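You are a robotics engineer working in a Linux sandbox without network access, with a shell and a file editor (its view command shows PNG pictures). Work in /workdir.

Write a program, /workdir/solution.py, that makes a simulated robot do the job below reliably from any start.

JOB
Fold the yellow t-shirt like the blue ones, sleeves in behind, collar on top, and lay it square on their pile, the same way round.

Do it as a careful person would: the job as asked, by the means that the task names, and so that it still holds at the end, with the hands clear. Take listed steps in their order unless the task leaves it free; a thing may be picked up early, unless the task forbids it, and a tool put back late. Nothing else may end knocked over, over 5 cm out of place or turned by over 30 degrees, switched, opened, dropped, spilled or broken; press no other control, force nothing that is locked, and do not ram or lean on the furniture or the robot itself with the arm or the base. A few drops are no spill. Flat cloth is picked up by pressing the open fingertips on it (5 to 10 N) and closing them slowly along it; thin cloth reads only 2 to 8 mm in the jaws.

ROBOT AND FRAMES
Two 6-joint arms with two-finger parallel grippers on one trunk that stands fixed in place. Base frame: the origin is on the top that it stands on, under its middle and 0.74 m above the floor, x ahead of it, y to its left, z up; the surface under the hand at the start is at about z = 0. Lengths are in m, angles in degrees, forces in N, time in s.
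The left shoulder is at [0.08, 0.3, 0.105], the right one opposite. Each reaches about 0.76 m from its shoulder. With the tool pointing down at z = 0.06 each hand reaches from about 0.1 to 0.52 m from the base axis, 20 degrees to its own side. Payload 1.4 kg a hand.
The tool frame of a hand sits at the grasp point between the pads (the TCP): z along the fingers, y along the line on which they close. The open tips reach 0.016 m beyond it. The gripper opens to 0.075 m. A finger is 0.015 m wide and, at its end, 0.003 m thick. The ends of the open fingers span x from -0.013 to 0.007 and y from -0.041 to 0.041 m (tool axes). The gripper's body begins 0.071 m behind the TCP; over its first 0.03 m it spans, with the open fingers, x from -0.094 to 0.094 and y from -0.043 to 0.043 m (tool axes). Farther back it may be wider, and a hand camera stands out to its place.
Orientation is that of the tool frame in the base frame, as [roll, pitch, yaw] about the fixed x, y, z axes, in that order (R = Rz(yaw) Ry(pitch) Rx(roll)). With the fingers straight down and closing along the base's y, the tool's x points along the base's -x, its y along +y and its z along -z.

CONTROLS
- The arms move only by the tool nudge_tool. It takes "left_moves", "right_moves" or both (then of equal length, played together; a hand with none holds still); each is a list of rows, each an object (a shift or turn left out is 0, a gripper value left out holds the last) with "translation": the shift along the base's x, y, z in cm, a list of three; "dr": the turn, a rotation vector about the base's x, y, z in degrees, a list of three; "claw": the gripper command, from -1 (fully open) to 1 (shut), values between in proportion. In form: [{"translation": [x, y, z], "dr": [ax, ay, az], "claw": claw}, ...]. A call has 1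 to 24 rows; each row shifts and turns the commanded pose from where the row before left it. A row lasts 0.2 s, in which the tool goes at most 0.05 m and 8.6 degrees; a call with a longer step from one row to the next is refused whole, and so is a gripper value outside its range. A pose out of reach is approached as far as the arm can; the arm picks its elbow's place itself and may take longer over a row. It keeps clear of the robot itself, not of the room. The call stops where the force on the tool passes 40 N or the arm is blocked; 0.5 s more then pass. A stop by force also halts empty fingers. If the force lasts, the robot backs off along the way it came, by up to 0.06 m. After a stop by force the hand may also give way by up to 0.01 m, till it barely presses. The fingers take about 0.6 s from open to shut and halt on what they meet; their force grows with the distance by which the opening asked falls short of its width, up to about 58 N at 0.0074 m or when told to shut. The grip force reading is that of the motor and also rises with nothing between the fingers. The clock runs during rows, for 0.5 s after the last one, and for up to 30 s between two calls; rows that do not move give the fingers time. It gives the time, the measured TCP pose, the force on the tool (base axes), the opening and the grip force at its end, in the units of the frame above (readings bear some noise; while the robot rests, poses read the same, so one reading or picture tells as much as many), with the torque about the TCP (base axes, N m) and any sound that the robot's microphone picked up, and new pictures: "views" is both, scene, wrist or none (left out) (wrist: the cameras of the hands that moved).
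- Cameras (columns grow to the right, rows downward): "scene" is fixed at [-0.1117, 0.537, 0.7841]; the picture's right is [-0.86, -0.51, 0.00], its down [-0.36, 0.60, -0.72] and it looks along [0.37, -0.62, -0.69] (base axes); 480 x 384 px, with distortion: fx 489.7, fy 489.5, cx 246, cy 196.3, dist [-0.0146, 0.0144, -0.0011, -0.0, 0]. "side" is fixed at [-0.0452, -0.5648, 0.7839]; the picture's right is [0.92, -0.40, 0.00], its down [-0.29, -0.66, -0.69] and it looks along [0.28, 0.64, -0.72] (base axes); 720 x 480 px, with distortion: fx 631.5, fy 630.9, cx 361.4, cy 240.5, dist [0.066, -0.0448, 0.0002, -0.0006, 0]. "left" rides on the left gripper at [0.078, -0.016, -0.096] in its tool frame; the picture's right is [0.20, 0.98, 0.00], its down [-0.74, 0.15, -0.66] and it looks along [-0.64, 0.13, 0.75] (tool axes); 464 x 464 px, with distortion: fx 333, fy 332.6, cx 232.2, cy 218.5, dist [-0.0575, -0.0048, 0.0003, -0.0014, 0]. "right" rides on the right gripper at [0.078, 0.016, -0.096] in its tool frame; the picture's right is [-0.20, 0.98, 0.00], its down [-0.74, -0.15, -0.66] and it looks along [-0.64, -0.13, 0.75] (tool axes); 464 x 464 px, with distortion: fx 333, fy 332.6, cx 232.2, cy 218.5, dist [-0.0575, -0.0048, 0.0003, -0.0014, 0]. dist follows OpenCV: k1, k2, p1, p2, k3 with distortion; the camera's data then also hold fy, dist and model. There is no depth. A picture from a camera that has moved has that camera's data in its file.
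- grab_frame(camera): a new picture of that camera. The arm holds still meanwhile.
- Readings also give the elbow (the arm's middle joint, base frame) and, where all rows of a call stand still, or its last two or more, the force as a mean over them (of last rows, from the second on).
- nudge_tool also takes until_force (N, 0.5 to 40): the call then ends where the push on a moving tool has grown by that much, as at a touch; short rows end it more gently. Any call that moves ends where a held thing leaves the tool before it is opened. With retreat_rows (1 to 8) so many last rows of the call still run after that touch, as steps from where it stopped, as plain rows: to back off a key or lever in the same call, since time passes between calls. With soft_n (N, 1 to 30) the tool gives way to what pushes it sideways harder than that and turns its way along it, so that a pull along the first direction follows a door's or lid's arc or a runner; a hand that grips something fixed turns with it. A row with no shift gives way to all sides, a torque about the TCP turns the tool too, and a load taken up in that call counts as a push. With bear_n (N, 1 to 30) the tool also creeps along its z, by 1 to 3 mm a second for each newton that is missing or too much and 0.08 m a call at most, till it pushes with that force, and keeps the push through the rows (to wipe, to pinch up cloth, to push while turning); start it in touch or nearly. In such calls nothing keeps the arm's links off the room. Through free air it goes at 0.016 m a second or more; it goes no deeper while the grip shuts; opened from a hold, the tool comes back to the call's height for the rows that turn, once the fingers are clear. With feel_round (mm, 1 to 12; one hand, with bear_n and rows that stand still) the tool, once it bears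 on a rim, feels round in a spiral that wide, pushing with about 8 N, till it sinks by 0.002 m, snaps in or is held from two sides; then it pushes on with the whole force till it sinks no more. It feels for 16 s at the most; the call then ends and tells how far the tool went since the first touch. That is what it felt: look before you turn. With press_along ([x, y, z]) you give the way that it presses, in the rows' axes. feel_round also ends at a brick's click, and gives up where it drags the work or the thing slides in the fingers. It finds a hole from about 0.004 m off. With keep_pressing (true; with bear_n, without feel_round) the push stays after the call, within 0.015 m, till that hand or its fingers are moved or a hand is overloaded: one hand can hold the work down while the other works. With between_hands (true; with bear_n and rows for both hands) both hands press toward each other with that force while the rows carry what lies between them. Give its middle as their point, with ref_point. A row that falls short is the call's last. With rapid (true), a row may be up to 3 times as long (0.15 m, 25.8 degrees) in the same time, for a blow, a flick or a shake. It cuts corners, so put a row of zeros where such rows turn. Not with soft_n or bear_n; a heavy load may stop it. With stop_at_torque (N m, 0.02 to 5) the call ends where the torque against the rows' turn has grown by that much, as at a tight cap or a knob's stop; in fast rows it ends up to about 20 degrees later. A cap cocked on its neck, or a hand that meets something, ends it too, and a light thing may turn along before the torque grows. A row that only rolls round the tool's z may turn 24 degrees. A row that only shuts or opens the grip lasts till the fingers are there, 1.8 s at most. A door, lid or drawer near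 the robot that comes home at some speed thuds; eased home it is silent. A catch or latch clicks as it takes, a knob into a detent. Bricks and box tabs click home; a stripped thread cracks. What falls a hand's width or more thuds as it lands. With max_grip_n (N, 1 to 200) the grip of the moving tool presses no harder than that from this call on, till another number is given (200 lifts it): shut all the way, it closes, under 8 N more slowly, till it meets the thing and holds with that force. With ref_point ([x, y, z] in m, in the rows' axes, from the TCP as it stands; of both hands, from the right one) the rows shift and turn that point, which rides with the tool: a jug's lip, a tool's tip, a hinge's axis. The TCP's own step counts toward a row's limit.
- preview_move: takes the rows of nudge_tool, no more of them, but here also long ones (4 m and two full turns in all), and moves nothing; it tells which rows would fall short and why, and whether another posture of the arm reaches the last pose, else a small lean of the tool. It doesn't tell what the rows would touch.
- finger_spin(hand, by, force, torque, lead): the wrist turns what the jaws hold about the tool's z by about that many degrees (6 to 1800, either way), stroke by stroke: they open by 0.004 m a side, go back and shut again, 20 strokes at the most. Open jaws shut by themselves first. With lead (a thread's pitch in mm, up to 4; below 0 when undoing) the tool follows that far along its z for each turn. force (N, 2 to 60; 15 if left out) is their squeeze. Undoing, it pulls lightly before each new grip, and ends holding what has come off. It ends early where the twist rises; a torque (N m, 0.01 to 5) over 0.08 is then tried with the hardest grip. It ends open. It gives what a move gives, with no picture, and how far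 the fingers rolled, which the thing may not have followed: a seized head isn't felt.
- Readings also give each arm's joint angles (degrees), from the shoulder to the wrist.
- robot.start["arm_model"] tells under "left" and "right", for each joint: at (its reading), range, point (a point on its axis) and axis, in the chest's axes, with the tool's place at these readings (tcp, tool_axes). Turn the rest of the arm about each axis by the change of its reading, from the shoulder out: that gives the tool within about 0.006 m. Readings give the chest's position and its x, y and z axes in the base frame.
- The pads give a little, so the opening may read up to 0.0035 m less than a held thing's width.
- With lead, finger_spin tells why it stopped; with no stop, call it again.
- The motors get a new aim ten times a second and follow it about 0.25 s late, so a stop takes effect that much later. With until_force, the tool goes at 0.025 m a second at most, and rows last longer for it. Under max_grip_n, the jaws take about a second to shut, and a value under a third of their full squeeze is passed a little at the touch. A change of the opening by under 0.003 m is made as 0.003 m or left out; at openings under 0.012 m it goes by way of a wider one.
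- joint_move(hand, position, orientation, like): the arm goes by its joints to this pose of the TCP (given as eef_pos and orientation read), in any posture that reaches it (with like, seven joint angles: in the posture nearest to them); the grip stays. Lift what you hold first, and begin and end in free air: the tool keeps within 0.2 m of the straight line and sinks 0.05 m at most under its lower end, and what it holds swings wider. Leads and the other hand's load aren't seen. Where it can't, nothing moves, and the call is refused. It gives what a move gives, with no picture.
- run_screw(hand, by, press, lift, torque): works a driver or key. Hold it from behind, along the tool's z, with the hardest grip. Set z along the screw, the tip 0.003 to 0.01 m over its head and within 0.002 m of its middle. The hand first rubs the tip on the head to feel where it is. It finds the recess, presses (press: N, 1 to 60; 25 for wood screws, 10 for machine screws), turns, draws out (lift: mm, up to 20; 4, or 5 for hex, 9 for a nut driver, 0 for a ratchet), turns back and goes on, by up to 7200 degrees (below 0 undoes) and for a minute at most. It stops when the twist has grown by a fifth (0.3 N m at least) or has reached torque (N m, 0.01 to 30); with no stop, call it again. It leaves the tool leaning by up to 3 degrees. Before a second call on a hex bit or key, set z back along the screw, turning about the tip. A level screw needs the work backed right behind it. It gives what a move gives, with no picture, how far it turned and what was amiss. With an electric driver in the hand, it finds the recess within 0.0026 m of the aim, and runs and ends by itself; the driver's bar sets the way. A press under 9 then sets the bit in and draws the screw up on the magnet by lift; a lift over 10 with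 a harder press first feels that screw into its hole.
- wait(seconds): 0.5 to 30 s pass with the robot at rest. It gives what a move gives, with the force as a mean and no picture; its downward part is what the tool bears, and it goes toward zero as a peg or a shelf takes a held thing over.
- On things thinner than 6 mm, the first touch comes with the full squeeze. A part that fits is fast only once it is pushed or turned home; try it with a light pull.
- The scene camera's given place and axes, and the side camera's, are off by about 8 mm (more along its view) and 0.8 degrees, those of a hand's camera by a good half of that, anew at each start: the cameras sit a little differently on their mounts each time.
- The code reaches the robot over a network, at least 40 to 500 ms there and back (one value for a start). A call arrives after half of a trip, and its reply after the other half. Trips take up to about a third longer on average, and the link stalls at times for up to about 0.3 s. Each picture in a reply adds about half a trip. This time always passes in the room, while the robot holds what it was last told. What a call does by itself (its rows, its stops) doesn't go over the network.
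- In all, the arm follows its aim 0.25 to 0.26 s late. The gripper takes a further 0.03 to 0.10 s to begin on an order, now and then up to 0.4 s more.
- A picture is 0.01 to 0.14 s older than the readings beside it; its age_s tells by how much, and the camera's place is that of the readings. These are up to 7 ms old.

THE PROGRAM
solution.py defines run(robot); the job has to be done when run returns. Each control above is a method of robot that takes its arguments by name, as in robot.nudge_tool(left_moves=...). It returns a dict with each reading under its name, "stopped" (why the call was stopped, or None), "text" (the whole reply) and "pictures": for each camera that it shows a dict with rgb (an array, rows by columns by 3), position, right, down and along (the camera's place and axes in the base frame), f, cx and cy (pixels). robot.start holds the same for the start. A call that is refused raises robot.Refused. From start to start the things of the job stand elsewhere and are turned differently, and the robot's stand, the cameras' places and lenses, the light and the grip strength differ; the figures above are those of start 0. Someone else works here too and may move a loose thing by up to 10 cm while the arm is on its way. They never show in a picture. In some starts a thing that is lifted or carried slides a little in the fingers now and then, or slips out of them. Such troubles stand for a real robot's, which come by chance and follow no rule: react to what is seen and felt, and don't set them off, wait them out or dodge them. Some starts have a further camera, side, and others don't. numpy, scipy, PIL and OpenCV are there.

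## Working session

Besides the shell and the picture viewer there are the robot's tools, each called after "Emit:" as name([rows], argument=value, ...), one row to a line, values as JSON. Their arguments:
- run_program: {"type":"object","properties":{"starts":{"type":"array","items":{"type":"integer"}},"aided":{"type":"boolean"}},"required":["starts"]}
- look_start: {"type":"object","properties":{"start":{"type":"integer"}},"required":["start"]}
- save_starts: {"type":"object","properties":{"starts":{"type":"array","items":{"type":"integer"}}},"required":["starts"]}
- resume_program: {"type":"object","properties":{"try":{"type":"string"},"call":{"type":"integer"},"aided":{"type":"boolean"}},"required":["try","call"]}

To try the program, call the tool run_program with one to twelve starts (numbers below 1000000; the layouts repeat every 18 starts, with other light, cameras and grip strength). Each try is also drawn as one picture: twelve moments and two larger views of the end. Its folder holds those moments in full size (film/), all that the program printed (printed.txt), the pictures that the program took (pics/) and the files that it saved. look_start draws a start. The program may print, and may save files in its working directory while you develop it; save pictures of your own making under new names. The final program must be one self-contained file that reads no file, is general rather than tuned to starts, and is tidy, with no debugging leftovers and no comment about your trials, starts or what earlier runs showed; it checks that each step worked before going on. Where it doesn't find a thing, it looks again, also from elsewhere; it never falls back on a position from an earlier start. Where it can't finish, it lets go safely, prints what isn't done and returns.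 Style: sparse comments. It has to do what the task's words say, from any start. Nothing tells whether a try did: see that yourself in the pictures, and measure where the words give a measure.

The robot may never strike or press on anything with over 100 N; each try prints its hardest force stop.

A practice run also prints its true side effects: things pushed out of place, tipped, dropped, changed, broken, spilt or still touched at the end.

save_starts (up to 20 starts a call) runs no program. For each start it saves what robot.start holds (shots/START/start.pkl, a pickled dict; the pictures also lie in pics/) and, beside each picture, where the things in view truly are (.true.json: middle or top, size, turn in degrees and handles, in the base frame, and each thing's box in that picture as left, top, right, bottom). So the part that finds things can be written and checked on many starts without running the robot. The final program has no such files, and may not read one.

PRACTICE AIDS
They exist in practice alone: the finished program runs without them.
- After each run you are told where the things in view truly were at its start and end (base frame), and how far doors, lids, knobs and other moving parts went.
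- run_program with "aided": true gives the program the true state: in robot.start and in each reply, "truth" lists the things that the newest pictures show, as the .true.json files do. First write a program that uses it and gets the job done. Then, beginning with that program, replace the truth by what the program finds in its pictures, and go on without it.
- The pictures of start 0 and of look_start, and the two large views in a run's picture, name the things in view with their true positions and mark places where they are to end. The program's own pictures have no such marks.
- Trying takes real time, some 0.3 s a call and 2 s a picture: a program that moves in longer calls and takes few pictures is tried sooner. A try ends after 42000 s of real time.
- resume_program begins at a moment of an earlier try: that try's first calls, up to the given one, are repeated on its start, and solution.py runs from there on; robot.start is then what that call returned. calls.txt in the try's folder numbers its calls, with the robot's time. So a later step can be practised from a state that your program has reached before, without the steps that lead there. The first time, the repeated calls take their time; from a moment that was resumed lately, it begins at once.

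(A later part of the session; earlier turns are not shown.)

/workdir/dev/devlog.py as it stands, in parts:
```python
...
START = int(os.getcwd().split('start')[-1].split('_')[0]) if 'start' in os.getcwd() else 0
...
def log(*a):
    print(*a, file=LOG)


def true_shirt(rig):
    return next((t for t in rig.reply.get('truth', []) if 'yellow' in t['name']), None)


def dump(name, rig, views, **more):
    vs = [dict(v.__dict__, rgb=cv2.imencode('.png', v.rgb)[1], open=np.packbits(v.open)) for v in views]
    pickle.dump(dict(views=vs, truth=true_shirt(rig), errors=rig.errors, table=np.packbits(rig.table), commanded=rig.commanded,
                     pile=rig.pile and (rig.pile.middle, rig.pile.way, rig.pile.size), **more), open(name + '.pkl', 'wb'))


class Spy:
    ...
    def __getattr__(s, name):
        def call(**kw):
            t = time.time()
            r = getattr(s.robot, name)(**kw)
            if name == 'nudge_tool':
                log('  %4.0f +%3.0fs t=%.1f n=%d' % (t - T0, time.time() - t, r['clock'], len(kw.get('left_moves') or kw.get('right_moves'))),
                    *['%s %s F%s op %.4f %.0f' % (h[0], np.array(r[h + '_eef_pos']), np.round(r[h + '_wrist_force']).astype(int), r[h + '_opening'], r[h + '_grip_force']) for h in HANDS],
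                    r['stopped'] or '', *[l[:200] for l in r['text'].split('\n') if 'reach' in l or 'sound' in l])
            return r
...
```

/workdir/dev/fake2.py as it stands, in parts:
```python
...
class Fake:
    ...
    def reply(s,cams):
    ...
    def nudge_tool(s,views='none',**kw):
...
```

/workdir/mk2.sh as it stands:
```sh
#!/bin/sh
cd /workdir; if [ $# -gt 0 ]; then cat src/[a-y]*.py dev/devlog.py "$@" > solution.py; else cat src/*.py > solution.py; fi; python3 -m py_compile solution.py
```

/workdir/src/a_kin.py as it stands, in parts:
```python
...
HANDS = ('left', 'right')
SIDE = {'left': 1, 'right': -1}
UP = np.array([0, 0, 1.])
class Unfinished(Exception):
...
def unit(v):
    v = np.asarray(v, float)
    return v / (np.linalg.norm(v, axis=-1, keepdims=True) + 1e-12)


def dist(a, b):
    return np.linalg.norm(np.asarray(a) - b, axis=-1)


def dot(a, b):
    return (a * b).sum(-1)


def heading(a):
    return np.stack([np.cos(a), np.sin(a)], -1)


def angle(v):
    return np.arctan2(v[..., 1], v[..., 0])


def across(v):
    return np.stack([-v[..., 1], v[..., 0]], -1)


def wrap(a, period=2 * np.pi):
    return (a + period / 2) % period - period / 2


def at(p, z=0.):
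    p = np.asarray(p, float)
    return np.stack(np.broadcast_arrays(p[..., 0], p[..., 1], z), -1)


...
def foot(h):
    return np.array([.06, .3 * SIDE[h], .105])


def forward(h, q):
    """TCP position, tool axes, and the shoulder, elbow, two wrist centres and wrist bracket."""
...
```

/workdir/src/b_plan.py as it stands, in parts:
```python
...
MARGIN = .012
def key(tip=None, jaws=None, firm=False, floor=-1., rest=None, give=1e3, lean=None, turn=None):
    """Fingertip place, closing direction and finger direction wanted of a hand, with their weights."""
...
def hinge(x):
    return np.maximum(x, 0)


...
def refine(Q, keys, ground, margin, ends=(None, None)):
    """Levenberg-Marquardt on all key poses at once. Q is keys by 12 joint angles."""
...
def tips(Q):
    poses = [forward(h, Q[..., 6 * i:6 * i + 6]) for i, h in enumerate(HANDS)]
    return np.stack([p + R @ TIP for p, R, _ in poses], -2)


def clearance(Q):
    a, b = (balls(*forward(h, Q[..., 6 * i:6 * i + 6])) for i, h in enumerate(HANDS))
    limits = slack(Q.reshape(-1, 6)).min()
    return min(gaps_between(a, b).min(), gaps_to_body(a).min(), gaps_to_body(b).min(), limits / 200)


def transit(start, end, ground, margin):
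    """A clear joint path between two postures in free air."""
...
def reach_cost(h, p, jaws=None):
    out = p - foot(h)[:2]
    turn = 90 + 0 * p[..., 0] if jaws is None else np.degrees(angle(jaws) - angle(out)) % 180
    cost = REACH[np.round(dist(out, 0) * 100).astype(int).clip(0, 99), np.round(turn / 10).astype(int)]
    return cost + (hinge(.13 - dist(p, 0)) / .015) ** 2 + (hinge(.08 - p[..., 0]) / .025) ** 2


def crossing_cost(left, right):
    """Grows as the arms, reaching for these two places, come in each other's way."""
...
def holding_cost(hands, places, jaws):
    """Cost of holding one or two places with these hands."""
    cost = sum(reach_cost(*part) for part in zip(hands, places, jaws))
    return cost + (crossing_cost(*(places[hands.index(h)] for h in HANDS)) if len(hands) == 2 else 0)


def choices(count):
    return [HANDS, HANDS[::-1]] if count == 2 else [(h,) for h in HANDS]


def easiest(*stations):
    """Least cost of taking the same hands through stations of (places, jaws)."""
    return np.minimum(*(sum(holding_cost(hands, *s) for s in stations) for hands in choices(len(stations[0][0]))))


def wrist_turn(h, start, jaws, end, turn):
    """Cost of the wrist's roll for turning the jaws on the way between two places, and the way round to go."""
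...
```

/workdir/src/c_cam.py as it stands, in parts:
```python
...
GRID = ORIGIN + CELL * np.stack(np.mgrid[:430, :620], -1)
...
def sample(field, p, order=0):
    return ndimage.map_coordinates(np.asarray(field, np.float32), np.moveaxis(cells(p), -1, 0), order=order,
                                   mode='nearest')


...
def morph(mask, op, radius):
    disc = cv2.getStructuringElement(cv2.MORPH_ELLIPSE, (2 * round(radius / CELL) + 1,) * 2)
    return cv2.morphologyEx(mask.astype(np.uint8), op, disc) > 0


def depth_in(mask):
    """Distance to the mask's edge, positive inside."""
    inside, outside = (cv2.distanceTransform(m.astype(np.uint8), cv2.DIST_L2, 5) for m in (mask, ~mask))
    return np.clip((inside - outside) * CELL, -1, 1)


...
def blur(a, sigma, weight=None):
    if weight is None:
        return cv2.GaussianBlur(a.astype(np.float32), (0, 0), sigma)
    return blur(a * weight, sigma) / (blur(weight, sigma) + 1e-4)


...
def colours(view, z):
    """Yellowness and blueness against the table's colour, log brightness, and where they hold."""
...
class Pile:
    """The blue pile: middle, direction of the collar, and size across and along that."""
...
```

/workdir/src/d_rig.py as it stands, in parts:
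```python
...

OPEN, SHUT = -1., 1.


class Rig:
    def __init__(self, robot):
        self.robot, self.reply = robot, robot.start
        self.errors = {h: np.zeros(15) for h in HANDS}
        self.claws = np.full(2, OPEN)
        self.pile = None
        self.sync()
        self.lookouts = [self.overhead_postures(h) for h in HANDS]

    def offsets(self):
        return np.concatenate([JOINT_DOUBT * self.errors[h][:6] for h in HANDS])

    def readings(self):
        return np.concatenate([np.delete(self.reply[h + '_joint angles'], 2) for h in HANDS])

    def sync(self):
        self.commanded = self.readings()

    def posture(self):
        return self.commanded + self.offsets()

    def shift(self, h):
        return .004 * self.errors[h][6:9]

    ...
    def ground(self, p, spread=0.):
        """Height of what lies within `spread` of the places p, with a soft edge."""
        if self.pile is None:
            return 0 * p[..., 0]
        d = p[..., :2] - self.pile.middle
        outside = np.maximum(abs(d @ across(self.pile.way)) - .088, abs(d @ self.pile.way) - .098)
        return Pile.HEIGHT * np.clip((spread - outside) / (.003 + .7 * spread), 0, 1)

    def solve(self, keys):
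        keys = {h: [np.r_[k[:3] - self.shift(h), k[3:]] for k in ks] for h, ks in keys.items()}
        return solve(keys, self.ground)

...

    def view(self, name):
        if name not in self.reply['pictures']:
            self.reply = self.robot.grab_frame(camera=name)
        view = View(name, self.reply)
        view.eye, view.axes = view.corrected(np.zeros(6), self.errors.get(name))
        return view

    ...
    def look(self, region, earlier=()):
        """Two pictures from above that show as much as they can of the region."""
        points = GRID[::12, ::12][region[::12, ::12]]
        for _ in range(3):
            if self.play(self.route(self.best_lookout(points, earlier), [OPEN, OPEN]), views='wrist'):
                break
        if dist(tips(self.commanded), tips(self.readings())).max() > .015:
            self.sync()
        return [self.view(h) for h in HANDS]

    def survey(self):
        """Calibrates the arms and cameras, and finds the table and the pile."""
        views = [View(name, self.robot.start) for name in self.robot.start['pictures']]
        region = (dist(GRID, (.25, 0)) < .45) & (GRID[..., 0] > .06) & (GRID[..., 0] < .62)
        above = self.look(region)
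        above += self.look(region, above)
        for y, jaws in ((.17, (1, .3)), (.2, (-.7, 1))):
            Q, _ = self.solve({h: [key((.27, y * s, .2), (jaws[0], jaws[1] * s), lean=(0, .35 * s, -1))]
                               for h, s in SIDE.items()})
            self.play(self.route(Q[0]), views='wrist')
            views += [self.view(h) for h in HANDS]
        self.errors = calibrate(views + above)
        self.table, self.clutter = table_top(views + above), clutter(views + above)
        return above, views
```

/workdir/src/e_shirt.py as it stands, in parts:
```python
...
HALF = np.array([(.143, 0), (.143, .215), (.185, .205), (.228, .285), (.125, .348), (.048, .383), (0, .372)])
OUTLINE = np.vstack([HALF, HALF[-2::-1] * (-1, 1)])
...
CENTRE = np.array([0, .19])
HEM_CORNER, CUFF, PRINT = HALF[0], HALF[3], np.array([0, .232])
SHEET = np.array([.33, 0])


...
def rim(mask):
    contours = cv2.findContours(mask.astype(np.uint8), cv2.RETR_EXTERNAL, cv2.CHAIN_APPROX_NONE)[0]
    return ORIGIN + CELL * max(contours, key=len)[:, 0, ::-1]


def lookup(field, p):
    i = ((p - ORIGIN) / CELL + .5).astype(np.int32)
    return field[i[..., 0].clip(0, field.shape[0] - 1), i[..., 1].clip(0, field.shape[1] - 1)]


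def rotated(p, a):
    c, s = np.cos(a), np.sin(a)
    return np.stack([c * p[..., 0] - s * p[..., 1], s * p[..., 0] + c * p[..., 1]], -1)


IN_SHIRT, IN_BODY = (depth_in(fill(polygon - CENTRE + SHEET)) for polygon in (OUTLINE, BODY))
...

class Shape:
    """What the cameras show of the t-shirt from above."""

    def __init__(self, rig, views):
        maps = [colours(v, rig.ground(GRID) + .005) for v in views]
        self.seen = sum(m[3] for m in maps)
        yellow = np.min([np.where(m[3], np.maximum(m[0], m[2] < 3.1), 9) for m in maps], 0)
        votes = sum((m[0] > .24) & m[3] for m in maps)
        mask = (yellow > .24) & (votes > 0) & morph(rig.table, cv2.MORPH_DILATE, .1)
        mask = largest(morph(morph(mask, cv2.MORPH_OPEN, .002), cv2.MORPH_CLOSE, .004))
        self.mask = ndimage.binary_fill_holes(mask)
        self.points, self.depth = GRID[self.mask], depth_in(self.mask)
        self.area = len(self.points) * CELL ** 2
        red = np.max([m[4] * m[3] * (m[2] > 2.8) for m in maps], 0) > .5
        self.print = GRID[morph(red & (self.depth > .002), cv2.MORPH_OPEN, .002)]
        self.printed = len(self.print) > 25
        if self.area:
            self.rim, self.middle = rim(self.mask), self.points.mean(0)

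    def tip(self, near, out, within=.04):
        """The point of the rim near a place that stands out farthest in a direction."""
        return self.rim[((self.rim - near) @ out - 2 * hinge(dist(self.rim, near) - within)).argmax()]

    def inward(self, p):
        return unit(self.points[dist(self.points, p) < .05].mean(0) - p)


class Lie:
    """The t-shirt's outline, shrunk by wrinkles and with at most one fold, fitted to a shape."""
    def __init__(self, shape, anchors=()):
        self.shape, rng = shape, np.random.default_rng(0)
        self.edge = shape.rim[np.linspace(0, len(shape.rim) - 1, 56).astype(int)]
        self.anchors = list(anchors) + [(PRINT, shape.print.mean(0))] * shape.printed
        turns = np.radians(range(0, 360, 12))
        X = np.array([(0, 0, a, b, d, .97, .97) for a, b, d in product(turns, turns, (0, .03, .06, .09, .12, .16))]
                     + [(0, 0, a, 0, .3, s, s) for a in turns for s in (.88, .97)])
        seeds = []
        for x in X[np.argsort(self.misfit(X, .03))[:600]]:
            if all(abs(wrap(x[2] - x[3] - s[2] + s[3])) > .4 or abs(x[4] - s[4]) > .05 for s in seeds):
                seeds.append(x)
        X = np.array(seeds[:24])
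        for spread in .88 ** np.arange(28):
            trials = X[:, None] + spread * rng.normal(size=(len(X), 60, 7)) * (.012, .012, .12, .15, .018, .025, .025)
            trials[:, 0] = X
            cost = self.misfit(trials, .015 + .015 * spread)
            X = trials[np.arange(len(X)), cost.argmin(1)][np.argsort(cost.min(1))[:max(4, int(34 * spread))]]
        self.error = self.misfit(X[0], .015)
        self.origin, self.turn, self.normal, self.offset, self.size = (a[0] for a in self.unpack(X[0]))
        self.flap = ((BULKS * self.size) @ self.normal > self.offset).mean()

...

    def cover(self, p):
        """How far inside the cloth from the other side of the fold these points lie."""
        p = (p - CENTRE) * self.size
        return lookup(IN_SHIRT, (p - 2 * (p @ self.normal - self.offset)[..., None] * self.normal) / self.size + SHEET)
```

```bash
cd /workdir; python3 - <<'E'
s=open('src/d_rig.py').read()
s=s.replace("OPEN, SHUT = -1., 1.\n",'''OPEN, SHUT = -1., 1.
BITE = .018
VARIANT = dict(pinned=1, sweep=1, two=0)


class Grasp:
    """A pinch at the cloth's edge, with one finger outside it and one on it."""

    def __init__(self, edge, inward):
        self.edge, self.inward, self.held = edge, inward, edge + BITE * inward


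def rows_between(Q):
    """Shifts and turns of both hands from each posture to the next."""
    poses = [forward(h, Q[:, 6 * i:6 * i + 6]) for i, h in enumerate(HANDS)]
    return (np.array([np.diff(p, axis=0) for p, _, _ in poses]),
            np.array([Rot.from_matrix(R[1:] @ R[:-1].transpose(0, 2, 1)).as_rotvec(degrees=True) for _, R, _ in poses]))


def moves(Q, claws):
    return {h + '_moves': [dict(translation=(100 * d).tolist(), dr=w.tolist(), claw=float(np.clip(c, -1, 1)))
                           for d, w, c in zip(*rows)] for h, *rows in zip(HANDS, *rows_between(Q), np.transpose(claws))}
''')
a=s.index("    def solve(self, keys):"); b=s.index("    def view(self, name):")
s=s[:a]+'''    def solve(self, keys, margin=MARGIN):
        keys = {h: [np.r_[k[:3] - self.shift(h), k[3:]] for k in ks] for h, ks in keys.items()}
        return solve(keys, self.ground, margin)

    def reachable(self, Q):
        Q = np.vstack([self.commanded, Q - self.offsets()])
        Q = Q[np.unique(np.linspace(0, len(Q) - 1, 25).round().astype(int))]
        try:
            return 'short' not in self.robot.preview_move(**moves(Q, [self.claws] * 24))['text']
        except self.robot.Refused:
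            return True

    def play(self, steps, views='none'):
        """Runs steps of (posture, claws, metres a row, least rows). False if the robot stopped on the way."""
        Q, claws = [self.commanded], [self.claws]
        for goal, grip, pace, count in steps:
            while True:
                part = np.linspace(Q[-1], goal - self.offsets(), count + 1)
                shifts, turns = rows_between(part)
                if dist(shifts, 0).max() <= pace and dist(turns, 0).max() <= 8.5:
                    break
                count += 1
            Q += list(part[1:])
            claws += list(np.linspace(claws[-1], claws[-1] if grip is None else grip, count + 1)[1:])
        for first in range(0, len(Q) - 1, 24):
            last = min(first + 24, len(Q) - 1)
            self.reply = self.robot.nudge_tool(views=views if last == len(Q) - 1 else 'none',
                                               **moves(np.array(Q[first:last + 1]), claws[first + 1:last + 1]))
            self.commanded, self.claws = Q[last], claws[last]
            if self.reply['stopped'] or 'out of reach' in self.reply['text']:
                self.sync()
                self.adrift = True
                return False
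        return True

    def route(self, goal, claws=None, margin=MARGIN):
        return [(q, claws, .049, 1) for q in transit(self.posture(), goal, self.ground, margin)]

    def let_go(self):
        """Opens both hands and lifts them clear."""
        self.play([(self.posture(), [OPEN, OPEN], .02, 1)])
        for _ in range(2):
            q = self.posture()
            keys = {h: np.array([key(at(p, max(p[2], .12)))]) for h, p in zip(HANDS, tips(q))}
            if self.play([(refine(q[None], keys, self.ground, .02, (q, None))[0][0], None, .025, 1)]):
                break

    def reset(self):
        """After a stop the commanded pose is in doubt, so it is set anew."""
        for i, h in enumerate(HANDS):
            q = self.commanded[6 * i:6 * i + 6]
            p, R, _ = forward(h, q)
            try:
                self.reply = self.robot.joint_move(hand=h, position=p.tolist(), like=np.insert(q, 2, 0).tolist(),
                                                   orientation=Rot.from_matrix(R).as_euler('xyz', True).tolist())
            except self.robot.Refused:
                continue
        self.adrift = False

    def handle(self, grasps, path, pace=.04, pause=None):
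        """Pinches the cloth, takes it along the path and lets go. Tells whether every hand kept its hold."""
        start, end, opening = (.006, BITE, .032) if VARIANT['pinned'] else (.01, .01, .04)
        keys = {}
        for h, g in grasps.items():
            z, (last, inward) = self.ground(g.held), path[-1][h]
            a, b, out = g.edge + start * g.inward, g.edge + end * g.inward, at(-inward)
            away = last + out * (.04 if VARIANT['sweep'] else .005) + UP * (.002 if VARIANT['sweep'] else .02)
            keys[h] = [key(at(a, z + .09), g.inward), key(at(a, z + .028), g.inward, True),
                       key(at(a, z - .006), g.inward, True), key(at(b, z - .011), g.inward, True),
                       key(at(b, z + .022), g.inward), *(key(*stop[h]) for stop in path[:-1]), key(last, inward, True),
                       key(last + .004 * out, inward, True), key(away, inward, True),
                       key(away + .02 * out + .09 * UP, inward)]
        ready, shut = ([c if h in grasps else OPEN for h in HANDS] for c in (1 - opening / .0375, SHUT))
        for margin in (MARGIN, .022, .034):
            Q, cost = self.solve(keys, margin)
            approach = self.route(Q[0], ready, margin)
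            if self.reachable(np.vstack([[step[0] for step in approach], Q[1:]])):
                break
        log('handle', {h: (g.edge, np.degrees(angle(g.inward)).round().item()) for h, g in grasps.items()}, 'margin', margin, 'cost %.0f clear %.3f' % (cost, clearance(Q)),
            'miss', np.max([dist(tips(Q)[:, HANDS.index(h)] + self.shift(h), np.array(k)[:, :3]) for h, k in keys.items()], 0))
        held = (self.play(approach + [(Q[1], None, .04, 1)])
                and self.play([(Q[2], None, .015, 1), (Q[3], shut, .01, 5), (Q[3] + .07 * (Q[4] - Q[3]), None, .01, 2),
                               (Q[4], None, .02, 1)], views='wrist')
                and all(self.reply[h + '_opening'] > .0008 for h in grasps))
        if not held:
            log('MISSED')
            self.let_go()
            return None
        steps = [(q, None, pace, 5 if i == pause else 1) for i, q in enumerate(Q[5:-4])]
        steps += [(Q[-4], None, .02, 2), (Q[-3], ready, .01, 3), (Q[-2], None, .014, 1), (Q[-1], None, .04, 1)]
        if self.play(steps):
            return True
        log('LOST')
        done = dist(tips(Q[5:-3]), tips(self.posture())).sum(-1).argmin()
        self.claws = np.where([self.reply[h + '_opening'] < .015 for h in HANDS], shut, OPEN)
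        if not self.play(steps[done + 1:]):
            self.let_go()
        return False

'''+s[b:]
s=s.replace("        self.pile = None\n","        self.pile, self.adrift = None, False\n")
s=s.replace('''        points = GRID[::12, ::12][region[::12, ::12]]
''','''        stride = max(1, int(np.sqrt(region.sum() / 500)))
        points = GRID[::stride, ::stride][region[::stride, ::stride]]
''')
s=s.replace('''        if dist(tips(self.commanded), tips(self.readings())).max() > .015:
            self.sync()
        return [self.view(h) for h in HANDS]
''','''        views = [self.view(h) for h in HANDS]
        if self.adrift:
            self.reset()
        return views
''')
s=s.replace("        return above, views\n",'''        for _ in range(4):
            pile = Pile(above, self.table)
            if pile.whole:
                self.pile = pile
                return above
            above += self.look(morph(pile.mask, cv2.MORPH_DILATE, .12) if pile.mask.any() else self.table, above)
        raise Unfinished('the pile of blue t-shirts was not found')
''')
open('src/d_rig.py','w').write(s)

s=open('src/e_shirt.py').read()
s=s.replace('''    def __init__(self, rig, views):
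        maps = [colours(v, rig.ground(GRID) + .005) for v in views]''','''    def __init__(self, rig, views, height=None):
        maps = [colours(v, height or rig.ground(GRID) + .005) for v in views]''')
s=s.replace("        self.printed = ","        self.hidden = (self.seen == 0) & (self.depth > -.01)\n        self.printed = ")
s=s.replace("        self.anchors = list(anchors) + [(PRINT, shape.print.mean(0))] * shape.printed\n","        self.anchors = list(anchors) + ([(PRINT, shape.print.mean(0))] if shape.printed else [])\n")
s=s.replace('''    def inward(self, p):
        return unit(self.points[dist(self.points, p) < .05].mean(0) - p)
''','''    def grasp(self, edge, bias=0.):
        return Grasp(edge, unit(unit(self.points[dist(self.points, edge) < .05].mean(0) - edge) + bias))

    def bluntness(self):
        return sample(blur(self.mask, 10), self.rim)
''')
a=s.index("    def cover(self, p):")
s=s[:a]+'''    def exposure(self, p):
        return exposure(p, self.normal, self.offset)

    def face(self):
        """1 if the main part lies front up, -1 if front down, 0 if that can't be told."""
        beyond = (PRINT - CENTRE) @ self.normal - self.offset
        if abs(beyond) < .03 or not self.shape.printed and cover(PRINT, self.normal, self.offset) > -.015:
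            return 0
        return (1 if self.shape.printed else -1) * (1 if beyond < 0 else -1)

    def grasp(self, name):
        """A grasp at a named point and the point of the t-shirt that it holds, or None if that isn't free."""
        own, inward = POINTS[name]
        place = self.place(own)
        out = unit(place - self.place(own + .01 * inward))
        edge = self.shape.tip(place, out)
        if dist(edge, place) > .05 or self.exposure(own + .015 * inward) < .01:
            return None
        return self.shape.grasp(edge), own + inward * (BITE + np.clip(.7 * (place - edge) @ out, 0, .02))
'''
s=s.replace("class Shape:",'''def cover(p, normal, offset):
    """How far inside the cloth from the other side of a fold a point of the t-shirt lies."""
    p = p - CENTRE
    return lookup(IN_SHIRT, p - 2 * (p @ normal - offset) * normal + SHEET)


def exposure(p, normal, offset):
    return .02 if abs((p - CENTRE) @ normal - offset) < .03 else -cover(p, normal, offset)


class Shape:''')
s=s.replace("SHEET = np.array([.33, 0])\n",'''POINTS = {(name, s): (HALF[i] * (s, 1), unit(inward) * (s, 1)) for s in (1, -1) for name, i, inward in (
    ('hem', 0, (-1, 1)), ('cuff', 3, (-7, -2)), ('shoulder', 4, (-1, -2)), ('neck', 5, (0, -1)))}
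SHEET = np.array([.33, 0])
''')
open('src/e_shirt.py','w').write(s)
E
cat > src/f_job.py <<'E'


# The job: spread the t-shirt face down, fold in both sides, fold the hem onto the collar, turn it over onto the pile.

class Frame:
    """Axes on the table; also takes arrays of them."""

    def __init__(self, origin, u, v):
        self.origin, self.u, self.v = origin, u, v

    def __call__(self, p):
        return self.origin + self.direction(p)

    def __getitem__(self, i):
        return Frame(self.origin[i], self.u[i], self.v[i])

    def direction(self, d):
        return d[0] * self.u + d[1] * self.v

    def own(self, p):
        return (p - self.origin) @ np.array([self.u, self.v]).T


def upright(origin, v):
    return Frame(origin, -across(v), v)


def lay_frames():
    """Every way to lay a held edge down: its middle, its direction from right to left, and the way the cloth trails."""
    x, y, a, s = (g.ravel() for g in np.meshgrid(np.arange(.06, .6, .02), np.arange(-.44, .45, .02),
                                                 np.radians(np.arange(-30, 211, 10)), (1, -1)))
    return Frame(np.c_[x, y], heading(a), s[:, None] * across(heading(a)))


def lattice(width, first, last):
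    return list(product(np.linspace(-.5, .5, 5) * width, np.linspace(first, last, 7)))


def mirrored(p, on, normal):
    return p - 2 * ((p - on) @ normal) * normal


class Job:
    def __init__(self, robot):
        self.rig = Rig(robot)
        self.place, self.anchors, self.released, self.moves = None, [], [], 0
        self.folds = (.08, .093) if VARIANT['two'] else (.067, .097)

    def observe(self, radius=.28, height=None):
        rig = self.rig
        views = rig.look(dist(GRID, self.place) < radius)
        for _ in range(4):
            shape = Shape(rig, views, height)
            if shape.area < .01:
                region = rig.table
            elif len(views) == 2:
                region = shape.depth > -.04
            elif shape.hidden.sum() > 25 and len(views) < 8:
                region = morph(shape.hidden, cv2.MORPH_DILATE, .025)
            else:
                break
            views += rig.look(region, views)
        else:
            raise Unfinished('the yellow t-shirt was not found')
        pile = Pile(views, rig.table)
        if pile.whole and abs(np.sort(pile.size) - np.sort(rig.pile.size)).max() < .012 and not shape.mask[
                morph(pile.mask, cv2.MORPH_DILATE, .008)].any():
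            pile.way = max((pile.way, -pile.way, across(pile.way), -across(pile.way)), key=rig.pile.way.dot)
            pile.size, rig.pile = rig.pile.size, pile
        self.place = shape.middle
        note(self, views, shape)
        return shape

    def floor(self, frame, points):
        """How unfit the table is under these points."""
        rig = self.rig
        stand = (dist(GRID, 0) < .07) | (abs(GRID[..., 0] - .06) < .05) & (abs(abs(GRID[..., 1]) - .31) < .11)
        field = blur(600 * hinge(.01 - depth_in(rig.table)) + 25 * rig.ground(GRID, .015) / Pile.HEIGHT
                     + 40 * (stand | morph(rig.clutter, cv2.MORPH_DILATE, .03)), 4)
        return np.mean([lookup(field, frame(p)) for p in points], 0)

    def side_fold(self, s):
        """A point of the line on which one side is folded in, and that line's outward normal."""
        hem, top = self.folds
        return np.array([s * hem, 0]), unit((s * .365, hem - top))

    def folding_cost(self, shirt):
        """How hard it is to fold a t-shirt that lies in this frame and to bring it to the pile."""
        cost = 3 * self.floor(shirt, lattice(.19, 0, .38)) + self.floor(
            shirt, [p * (s, 1) for s in (1, -1) for p in (*HALF[:5], np.array([.143, .1]), np.array([.17, .28]))])
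        for s in (1, -1):
            ends = [POINTS[name, s][0] - (s * BITE, 0) for name in ('hem', 'cuff')]
            cost = cost + easiest(([shirt(p) for p in ends], [shirt.u] * 2),
                                  ([shirt(mirrored(p, *self.side_fold(s))) for p in ends], [shirt.u] * 2))
        if VARIANT['two']:
            cost = cost + easiest(*(([shirt((s * .075, v)) for s in (1, -1)], [None] * 2) for v in (.01, .35)))
        else:
            cost = cost + easiest(*(([shirt((0, v))], [shirt.v]) for v in (.01, .36)))
        return cost + np.minimum(*(self.carrying_cost(h, shirt((0, .2)), shirt.v)[0] for h in HANDS))

    def carrying_cost(self, h, held, v):
        pile = self.rig.pile
        end = pile.middle - .08 * pile.way
        roll, turn = wrist_turn(h, held, v, end, angle(pile.way) - angle(-v))
        return roll + reach_cost(h, held, v) + reach_cost(h, end, pile.way) + reach_cost(h, end + .15 * pile.way), turn

    def laying_cost(self, frames, grasps, span, length):
        ends = [frames((SIDE[h] * span / 2, 0)) for h in grasps]
        cost = holding_cost(tuple(grasps), ends, [frames.direction((-SIDE[h] * span, .4)) for h in grasps])
        starts = [p + (length + .05) * frames.v for p in ends]
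        for h, p in zip(grasps, starts):
            r = dist(p, foot(h)[:2])
            cost += (hinge(r - .58) / .03) ** 2 + (hinge(.2 - r) / .03) ** 2 + (hinge(.07 - p[:, 0]) / .03) ** 2
        if len(grasps) == 2:
            cost += crossing_cost(*starts) + .3 * self.swing(grasps, frames.u) ** 2
        return cost

    @staticmethod
    def swing(grasps, u):
        return wrap(angle(u) - np.pi / 2) - wrap(angle(grasps['left'].held - grasps['right'].held) - np.pi / 2)

    @staticmethod
    def assign(grasps, *later):
        stations = [([g.held for g in grasps], [g.inward for g in grasps]), *later]
        hands = min(choices(len(grasps)), key=lambda hands: sum(holding_cost(hands, *s) for s in stations) + sum(
            dist(g.held, foot(h)[:2]) for h, g in zip(hands, grasps)))
        return {h: grasps[hands.index(h)] for h in HANDS if h in hands}

    def act(self, grasps, path, **style):
        self.moves += 1
        if self.moves > MOST_MOVES:
            raise Unfinished('the t-shirt could not be folded neatly and stacked')
        done = self.rig.handle(grasps, path, **style)
        if done is not None:
            self.released = [p[:2] for p, _ in path[-1].values()]
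        return done

    def lay(self, grasps, span, length, frame):
        """Lifts the cloth till it hangs free, then draws it down onto the table."""
        two = len(grasps) == 2
        middle = np.mean([g.held for g in grasps.values()], 0)
        half = (grasps['left'].held - grasps['right'].held) / 2 if two else 0 * frame.u
        swing = self.swing(grasps, frame.u) if two else 0
        start, top, path = frame((0, length + .05)), length + .03, []

        def add(m, z, t):
            arm = heading(angle(half) + swing * t) * (dist(half, 0) * (1 - t) + span / 2 * t)
            path.append({})
            for h, g in grasps.items():
                goal = frame.direction((-.7 * SIDE[h] * two, 1))
                twist = swing + wrap(angle(goal) - angle(g.inward) - swing, np.pi)
                jaws, p = rotated(g.inward, twist * t), m + SIDE[h] * arm
                path[-1][h] = at(p, max(z, self.rig.ground(p, .03) + .01)), jaws * np.sign(jaws @ goal if z < .02 else 1)

        for t in np.linspace(0, 1, 6)[1:]:
            add(middle + (start - middle) * t ** 1.5, .05 + (top - .05) * min(1, 1.25 * t), t)
        for t in np.linspace(0, 1, 6)[1:]:
            add(start + (frame((0, .045)) - start) * t, top + (.035 - top) * t, 1)
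        add(frame.origin, .01, 1)
        done = self.act(grasps, path)
        if done is not None:
            self.place = frame((0, length / 2))
        return done

    def lay_out(self, grasps, span, length):
        """Lays the cloth where both hands can get at its corners."""
        frames = lay_frames()
        cost = self.laying_cost(frames, grasps, span, length) + 1.5 * dist(frames((0, length / 2)), (.27, 0))
        cost += self.floor(frames, lattice(max(.17, .85 * span), .01, length))
        pairs = [[(s * span / 2, 0), (s * .115, .275)] for s in (1, -1)] if span else [[(0, 0), (0, length)]]
        for pair in pairs:
            cost += easiest(([frames(p) for p in pair], [None] * 2))
        log('LAY', 'span %.3f cost %.1f' % (span, cost.min()))
        return self.lay(grasps, span, length, frames[cost.argmin()])

    def plan_side_lay(self, lie, s):
        """Cost, grasps, span and frame for hanging the t-shirt from one side's hem corner and cuff, or None."""
        found = [lie.grasp((name, s)) for name in ('hem', 'cuff')]
        if not all(found):
            return None
        (first, hem), (second, cuff) = found
        grasps = self.assign([first, second])
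        line = unit(cuff - hem) * (1 if grasps['left'] is second else -1)
        own = Frame((hem + cuff) / 2, line, across(line) * np.sign(across(line) @ (CENTRE - hem)))
        frames, span = lay_frames(), dist(hem, cuff)
        shirts = Frame(frames(own.own(np.zeros(2))), *(frames.direction(own.own(own.origin + d)) for d in np.eye(2)))
        cost = self.laying_cost(frames, grasps, span, .41) + self.folding_cost(shirts)
        cost += 12 * (dot(across(shirts.u), shirts.v) * lie.face() > 0)
        best = cost.argmin()
        messy = any(dist(g.edge, p) < .06 for g in grasps.values() for p in self.released)
        total = cost[best] + 4 * messy + easiest(([first.held, second.held], [first.inward, second.inward]))
        return total, grasps, span, frames[best], [(p, shirts[best](p)) for p in (hem, cuff)]

    def hang_by_side(self, lie):
        plans = [plan for plan in (self.plan_side_lay(lie, s) for s in (1, -1)) if plan and plan[0] < 70]
        if plans:
            cost, grasps, span, frame, anchors = min(plans, key=lambda plan: plan[0])
            log('SIDE LAY cost %.1f span %.3f face' % (cost, span), lie.face(), frame.origin, frame.u, frame.v)
            if self.lay(grasps, span, .41, frame):
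                self.anchors = anchors
        return bool(plans)

    def hang_by_pair(self, lie):
        """Hangs the t-shirt from two known points, such that one side's hem corner and cuff come to lie free."""
        found = [g for g in map(lie.grasp, POINTS) if g]
        options = []
        for (first, a), (second, b) in combinations(found, 2):
            normal = across(unit(b - a))
            free = max(min(exposure(POINTS[name, s][0], normal, (a - CENTRE) @ normal) for name in ('hem', 'cuff'))
                       for s in (1, -1))
            again = sum(dist(g.edge, p) < .05 for g in (first, second) for p in self.released)
            cost = easiest(([first.held, second.held], [first.inward, second.inward]))
            if dist(a, b) > .22 and free > .012 and cost < 25:
                length = abs((OUTLINE - a) @ normal).max()
                options.append((cost + 5 * again ** 2 - 100 * min(free, .05), [first, second], dist(a, b), length))
        if options:
            _, grasps, span, length = min(options, key=lambda o: o[0])
            log('PAIR')
            self.lay_out(self.assign(grasps), min(span, .425), length)
        return bool(options)

    def hang_by_tips(self, shape):
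        """The end that hangs lowest is a corner, and what hangs lowest from a corner is the one opposite."""
        cost = .3 * shape.bluntness() + self.rig.ground(shape.rim, .04) + .004 * np.minimum(
            *(reach_cost(h, shape.rim) for h in HANDS))
        if not self.released:
            return self.lay_out(self.assign([shape.grasp(shape.rim[cost.argmin()])]), 0, .42)
        near = shape.rim[(dist(shape.rim, self.released[0]) + cost).argmin()]
        far = shape.rim[(cost - np.min([dist(shape.rim, p) for p in self.released], 0)).argmin()]
        ends = [shape.grasp(p) for p in (near, far)]
        log('TIPS', 'length %.3f' % dist(near, far))
        if len(self.released) == 1 and dist(near, far) > (.35 if self.drapes > 1 else .415) and easiest(
                ([g.held for g in ends], [g.inward for g in ends])) < 25:
            return self.lay_out(self.assign(ends), min(dist(near, far) - .008, .425), .27)
        return self.lay_out(self.assign(ends[1:]), 0, .44)

    def spread(self, shape):
        """Works on till the t-shirt lies flat and face down. Returns its shape and frame."""
        self.drapes, side_lays = 0, 0
        while True:
            lie, self.anchors = Lie(shape, self.anchors), []
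            known = lie.error < .012 and shape.area > .056
            v = heading(lie.turn + np.pi / 2)
            shirt = upright(lie.origin - v * CENTRE[1] * lie.size[1], v)
            log('LIE area %.3f error %.1f flap %.2f size' % (shape.area, 1000 * lie.error, lie.flap), lie.size, 'print', len(shape.print), 'face', lie.face())
            if known and not shape.printed and lie.flap < .1 and lie.size.min() > .88 and self.folding_cost(shirt) < 60:
                return shape, shirt
            if known and (self.hang_by_side(lie) or self.hang_by_pair(lie)):
                self.drapes = 0
            elif self.hang_by_tips(shape):
                self.drapes = self.drapes + 1 if len(self.released) == 1 else 0
            shape = self.observe()

    def fold_over(self, grasps, on, normal, height):
        """Takes the grasped points over a line, to their mirror images."""
        ends = [mirrored(g.held, on, normal) for g in grasps]
        grasps = self.assign(grasps, (ends, [mirrored(g.inward, 0, normal) for g in grasps]))
        path = []
        for t in np.linspace(0, 1, 7)[1:]:
            path.append({})
            for h, g in grasps.items():
                d, goal = (g.held - on) @ normal, mirrored(g.inward, 0, normal)
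                p, jaws = g.held - 2 * t * d * normal, rotated(g.inward, t * wrap(angle(goal) - angle(g.inward), np.pi))
                z = max(self.rig.ground(g.held) * (1 - t), self.rig.ground(p, .02)) + height + .9 * d * np.sin(np.pi * t)
                path[-1][h] = at(p, z), jaws * np.sign(jaws @ goal if t == 1 else 1)
        return self.act(grasps, path, pace=.025)

    def fold_side(self, shape, shirt, s):
        on, normal = self.side_fold(s)
        on, normal = shirt(on), shirt.direction(normal)
        grasps = [shape.grasp(shape.tip(shirt(POINTS[name, s][0]), shirt.direction(out), .055), -.6 * normal)
                  for name, out in (('hem', (s * .75, -.66)), ('cuff', (s * .96, .27)))]
        log('FOLD SIDE', s, [shirt.own(g.edge) for g in grasps])
        return self.fold_over(grasps, on, normal, .011)

    def strip(self, shape, shirt):
        """The frame of the folded cloth, set on its lower edge, with its edges at every centimetre up from there."""
        for _ in range(2):
            u, v = shirt.own(shape.points).T
            levels = np.arange(np.percentile(v, 2), np.percentile(v, 97), .01)
            edges = np.array([np.percentile(u[abs(v - level) < .006], (0, 100)) for level in levels])
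            inner = slice(2, -2)
            slope, middle = np.polyfit(levels[inner], edges[inner].mean(1), 1)
            low, high = np.percentile(v[abs(u - middle - slope * v) < .055], (.3, 99.7))
            shirt = upright(shirt((middle + slope * low, low)), shirt.direction(unit((slope, 1))))
        log('STRIP length %.3f' % (high - low), '\n', edges[::3].T)
        return shirt, high - low, edges

    def fold(self, shape, shirt):
        sides = sorted((1, -1), key=lambda s: min(dist(shirt((s * .15, .15)), p) for p in self.released))
        for s in sides:
            for _ in range(3):
                done = self.fold_side(shape, shirt, s)
                shape = self.observe(.26)
                if done is not None:
                    break
        shirt, length, edges = self.strip(shape, shirt)
        for _ in range(3):
            if VARIANT['two']:
                grasps = [shape.grasp(shape.tip(shirt((s * .08, 0)), shirt.direction((s * .7, -.7)))) for s in (1, -1)]
            else:
                grasps = [Grasp(shape.rim[dist(shape.rim, shirt((0, -.01))).argmin()], shirt.v)]
            log('HALF')
            done = self.fold_over(grasps, shirt((0, length - .204)), -shirt.v, .02)
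            shape = self.observe(.2)
            if done is not None:
                break
        return shape, shirt

    def stack(self, shape, shirt):
        rig = self.rig
        packet, length, edges = self.strip(shape, shirt)
        grasp = Grasp(packet.origin, packet.v)
        h = min(HANDS, key=lambda h: self.carrying_cost(h, grasp.held, packet.v)[0])
        cost, turn = self.carrying_cost(h, grasp.held, packet.v)
        way, hang, top = rig.pile.way, length - BITE, Pile.HEIGHT
        end = rig.pile.middle - way * (length / 2 - BITE)
        log('CARRY', h, 'cost %.1f turn %.0f' % (cost, np.degrees(turn)))
        lifted, start = grasp.held + .6 * hang * packet.v, end + (hang + .015) * way
        stops = [(at(grasp.held + (lifted - grasp.held) * t ** 1.5, .02 + (hang + .03) * t), packet.v) for t in (.33, .67, 1)]
        stops += [(at(lifted + (start - lifted) * t, hang + top + .035), rotated(packet.v, turn * t)) for t in (.25, .5, .75, 1)]
        stops += [(at(start + (end + .03 * way - start) * t, top + hang + (.035 - hang) * t), -way) for t in (0, .33, .67, 1)]
        stops += [(at(end, top + .016), way)]
        done = self.act({h: grasp}, [{h: stop} for stop in stops], pace=.03)
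        if done is not None:
            self.place = rig.pile.middle
        shape = self.observe(.2, top + .008 if done else None)
        if done is None:
            return self.stack(shape, packet)
        self.strip(shape, upright(rig.pile.middle, way))
        log('ON PILE', np.percentile(upright(rig.pile.middle, way).own(shape.points), (0, 1, 99, 100), axis=0).T)

    def work(self):
        shape = Shape(self.rig, self.rig.survey())
        self.place = shape.middle if shape.area else np.array([.3, 0])
        self.stack(*self.fold(*self.spread(self.observe(.2))))
E
cat > dev/x3.py <<'E'


MOST_MOVES = 12
VARIANT.update(pinned=START // 18 % 2, sweep=START // 36 % 2, two=START // 72 % 2)


def note(job, views, shape):
    job.count = getattr(job, 'count', -1) + 1
    t = true_shirt(job.rig)
    log('NOTE', job.count, 'views', len(views), 'hidden', shape.hidden.sum(), 'cpu %.0f' % time.process_time(), t and (t['lies_open'], t['top_z']))
    dump('step%d' % job.count, job.rig, views, anchors=job.anchors, released=job.released, centre=shape.middle, clutter=np.packbits(job.rig.clutter))


def run(robot):
    job = Job(Spy(robot))
    try:
        job.work()
    except Unfinished as why:
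        print(why)
    except Exception:
        import traceback
        log(traceback.format_exc())
        print(traceback.format_exc()[-300:])
E
python3 - <<'E'
s=open('/workdir/dev/devlog.py').read()
s=s.replace("            if name == 'nudge_tool':","            if name == 'preview_move' and 'every' not in r['text']:\n                log('  PREVIEW', r['text'][:230])\n            if name == 'joint_move':\n                log('  JOINT MOVE', np.array(kw['position']), r[kw['hand'] + '_eef_pos'], r['clock'])\n            if name == 'nudge_tool':")
s=s.replace("len(kw.get('left_moves') or kw.get('right_moves'))),","len(kw.get('left_moves') or kw.get('right_moves'))),")
open('/workdir/dev/devlog.py','w').write(s)
E
./mk2.sh dev/x3.py; cat dev/mont.py
```

```text
import sys, cv2, numpy as np
def mont(files, out, cols=3, h=464):
    ims=[]
    for f in files:
        im=cv2.imread(f) if isinstance(f,str) else f
        im=cv2.resize(im,(round(im.shape[1]*h/im.shape[0]),h),interpolation=cv2.INTER_CUBIC if h>im.shape[0] else cv2.INTER_AREA)
        if isinstance(f,str): cv2.putText(im,f.split('/')[-1][:-4],(4,14),0,.45,(255,255,255),1)
        ims.append(im)
    rows=[np.hstack(ims[i:i+cols]) for i in range(0,len(ims),cols)]
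    W=max(r.shape[1] for r in rows)
    cv2.imwrite(out,np.vstack([np.pad(r,((0,0),(0,W-r.shape[1]),(0,0))) for r in rows]))
if __name__=='__main__':
    mont(sys.argv[4:],sys.argv[1],int(sys.argv[2]),int(sys.argv[3]))
```

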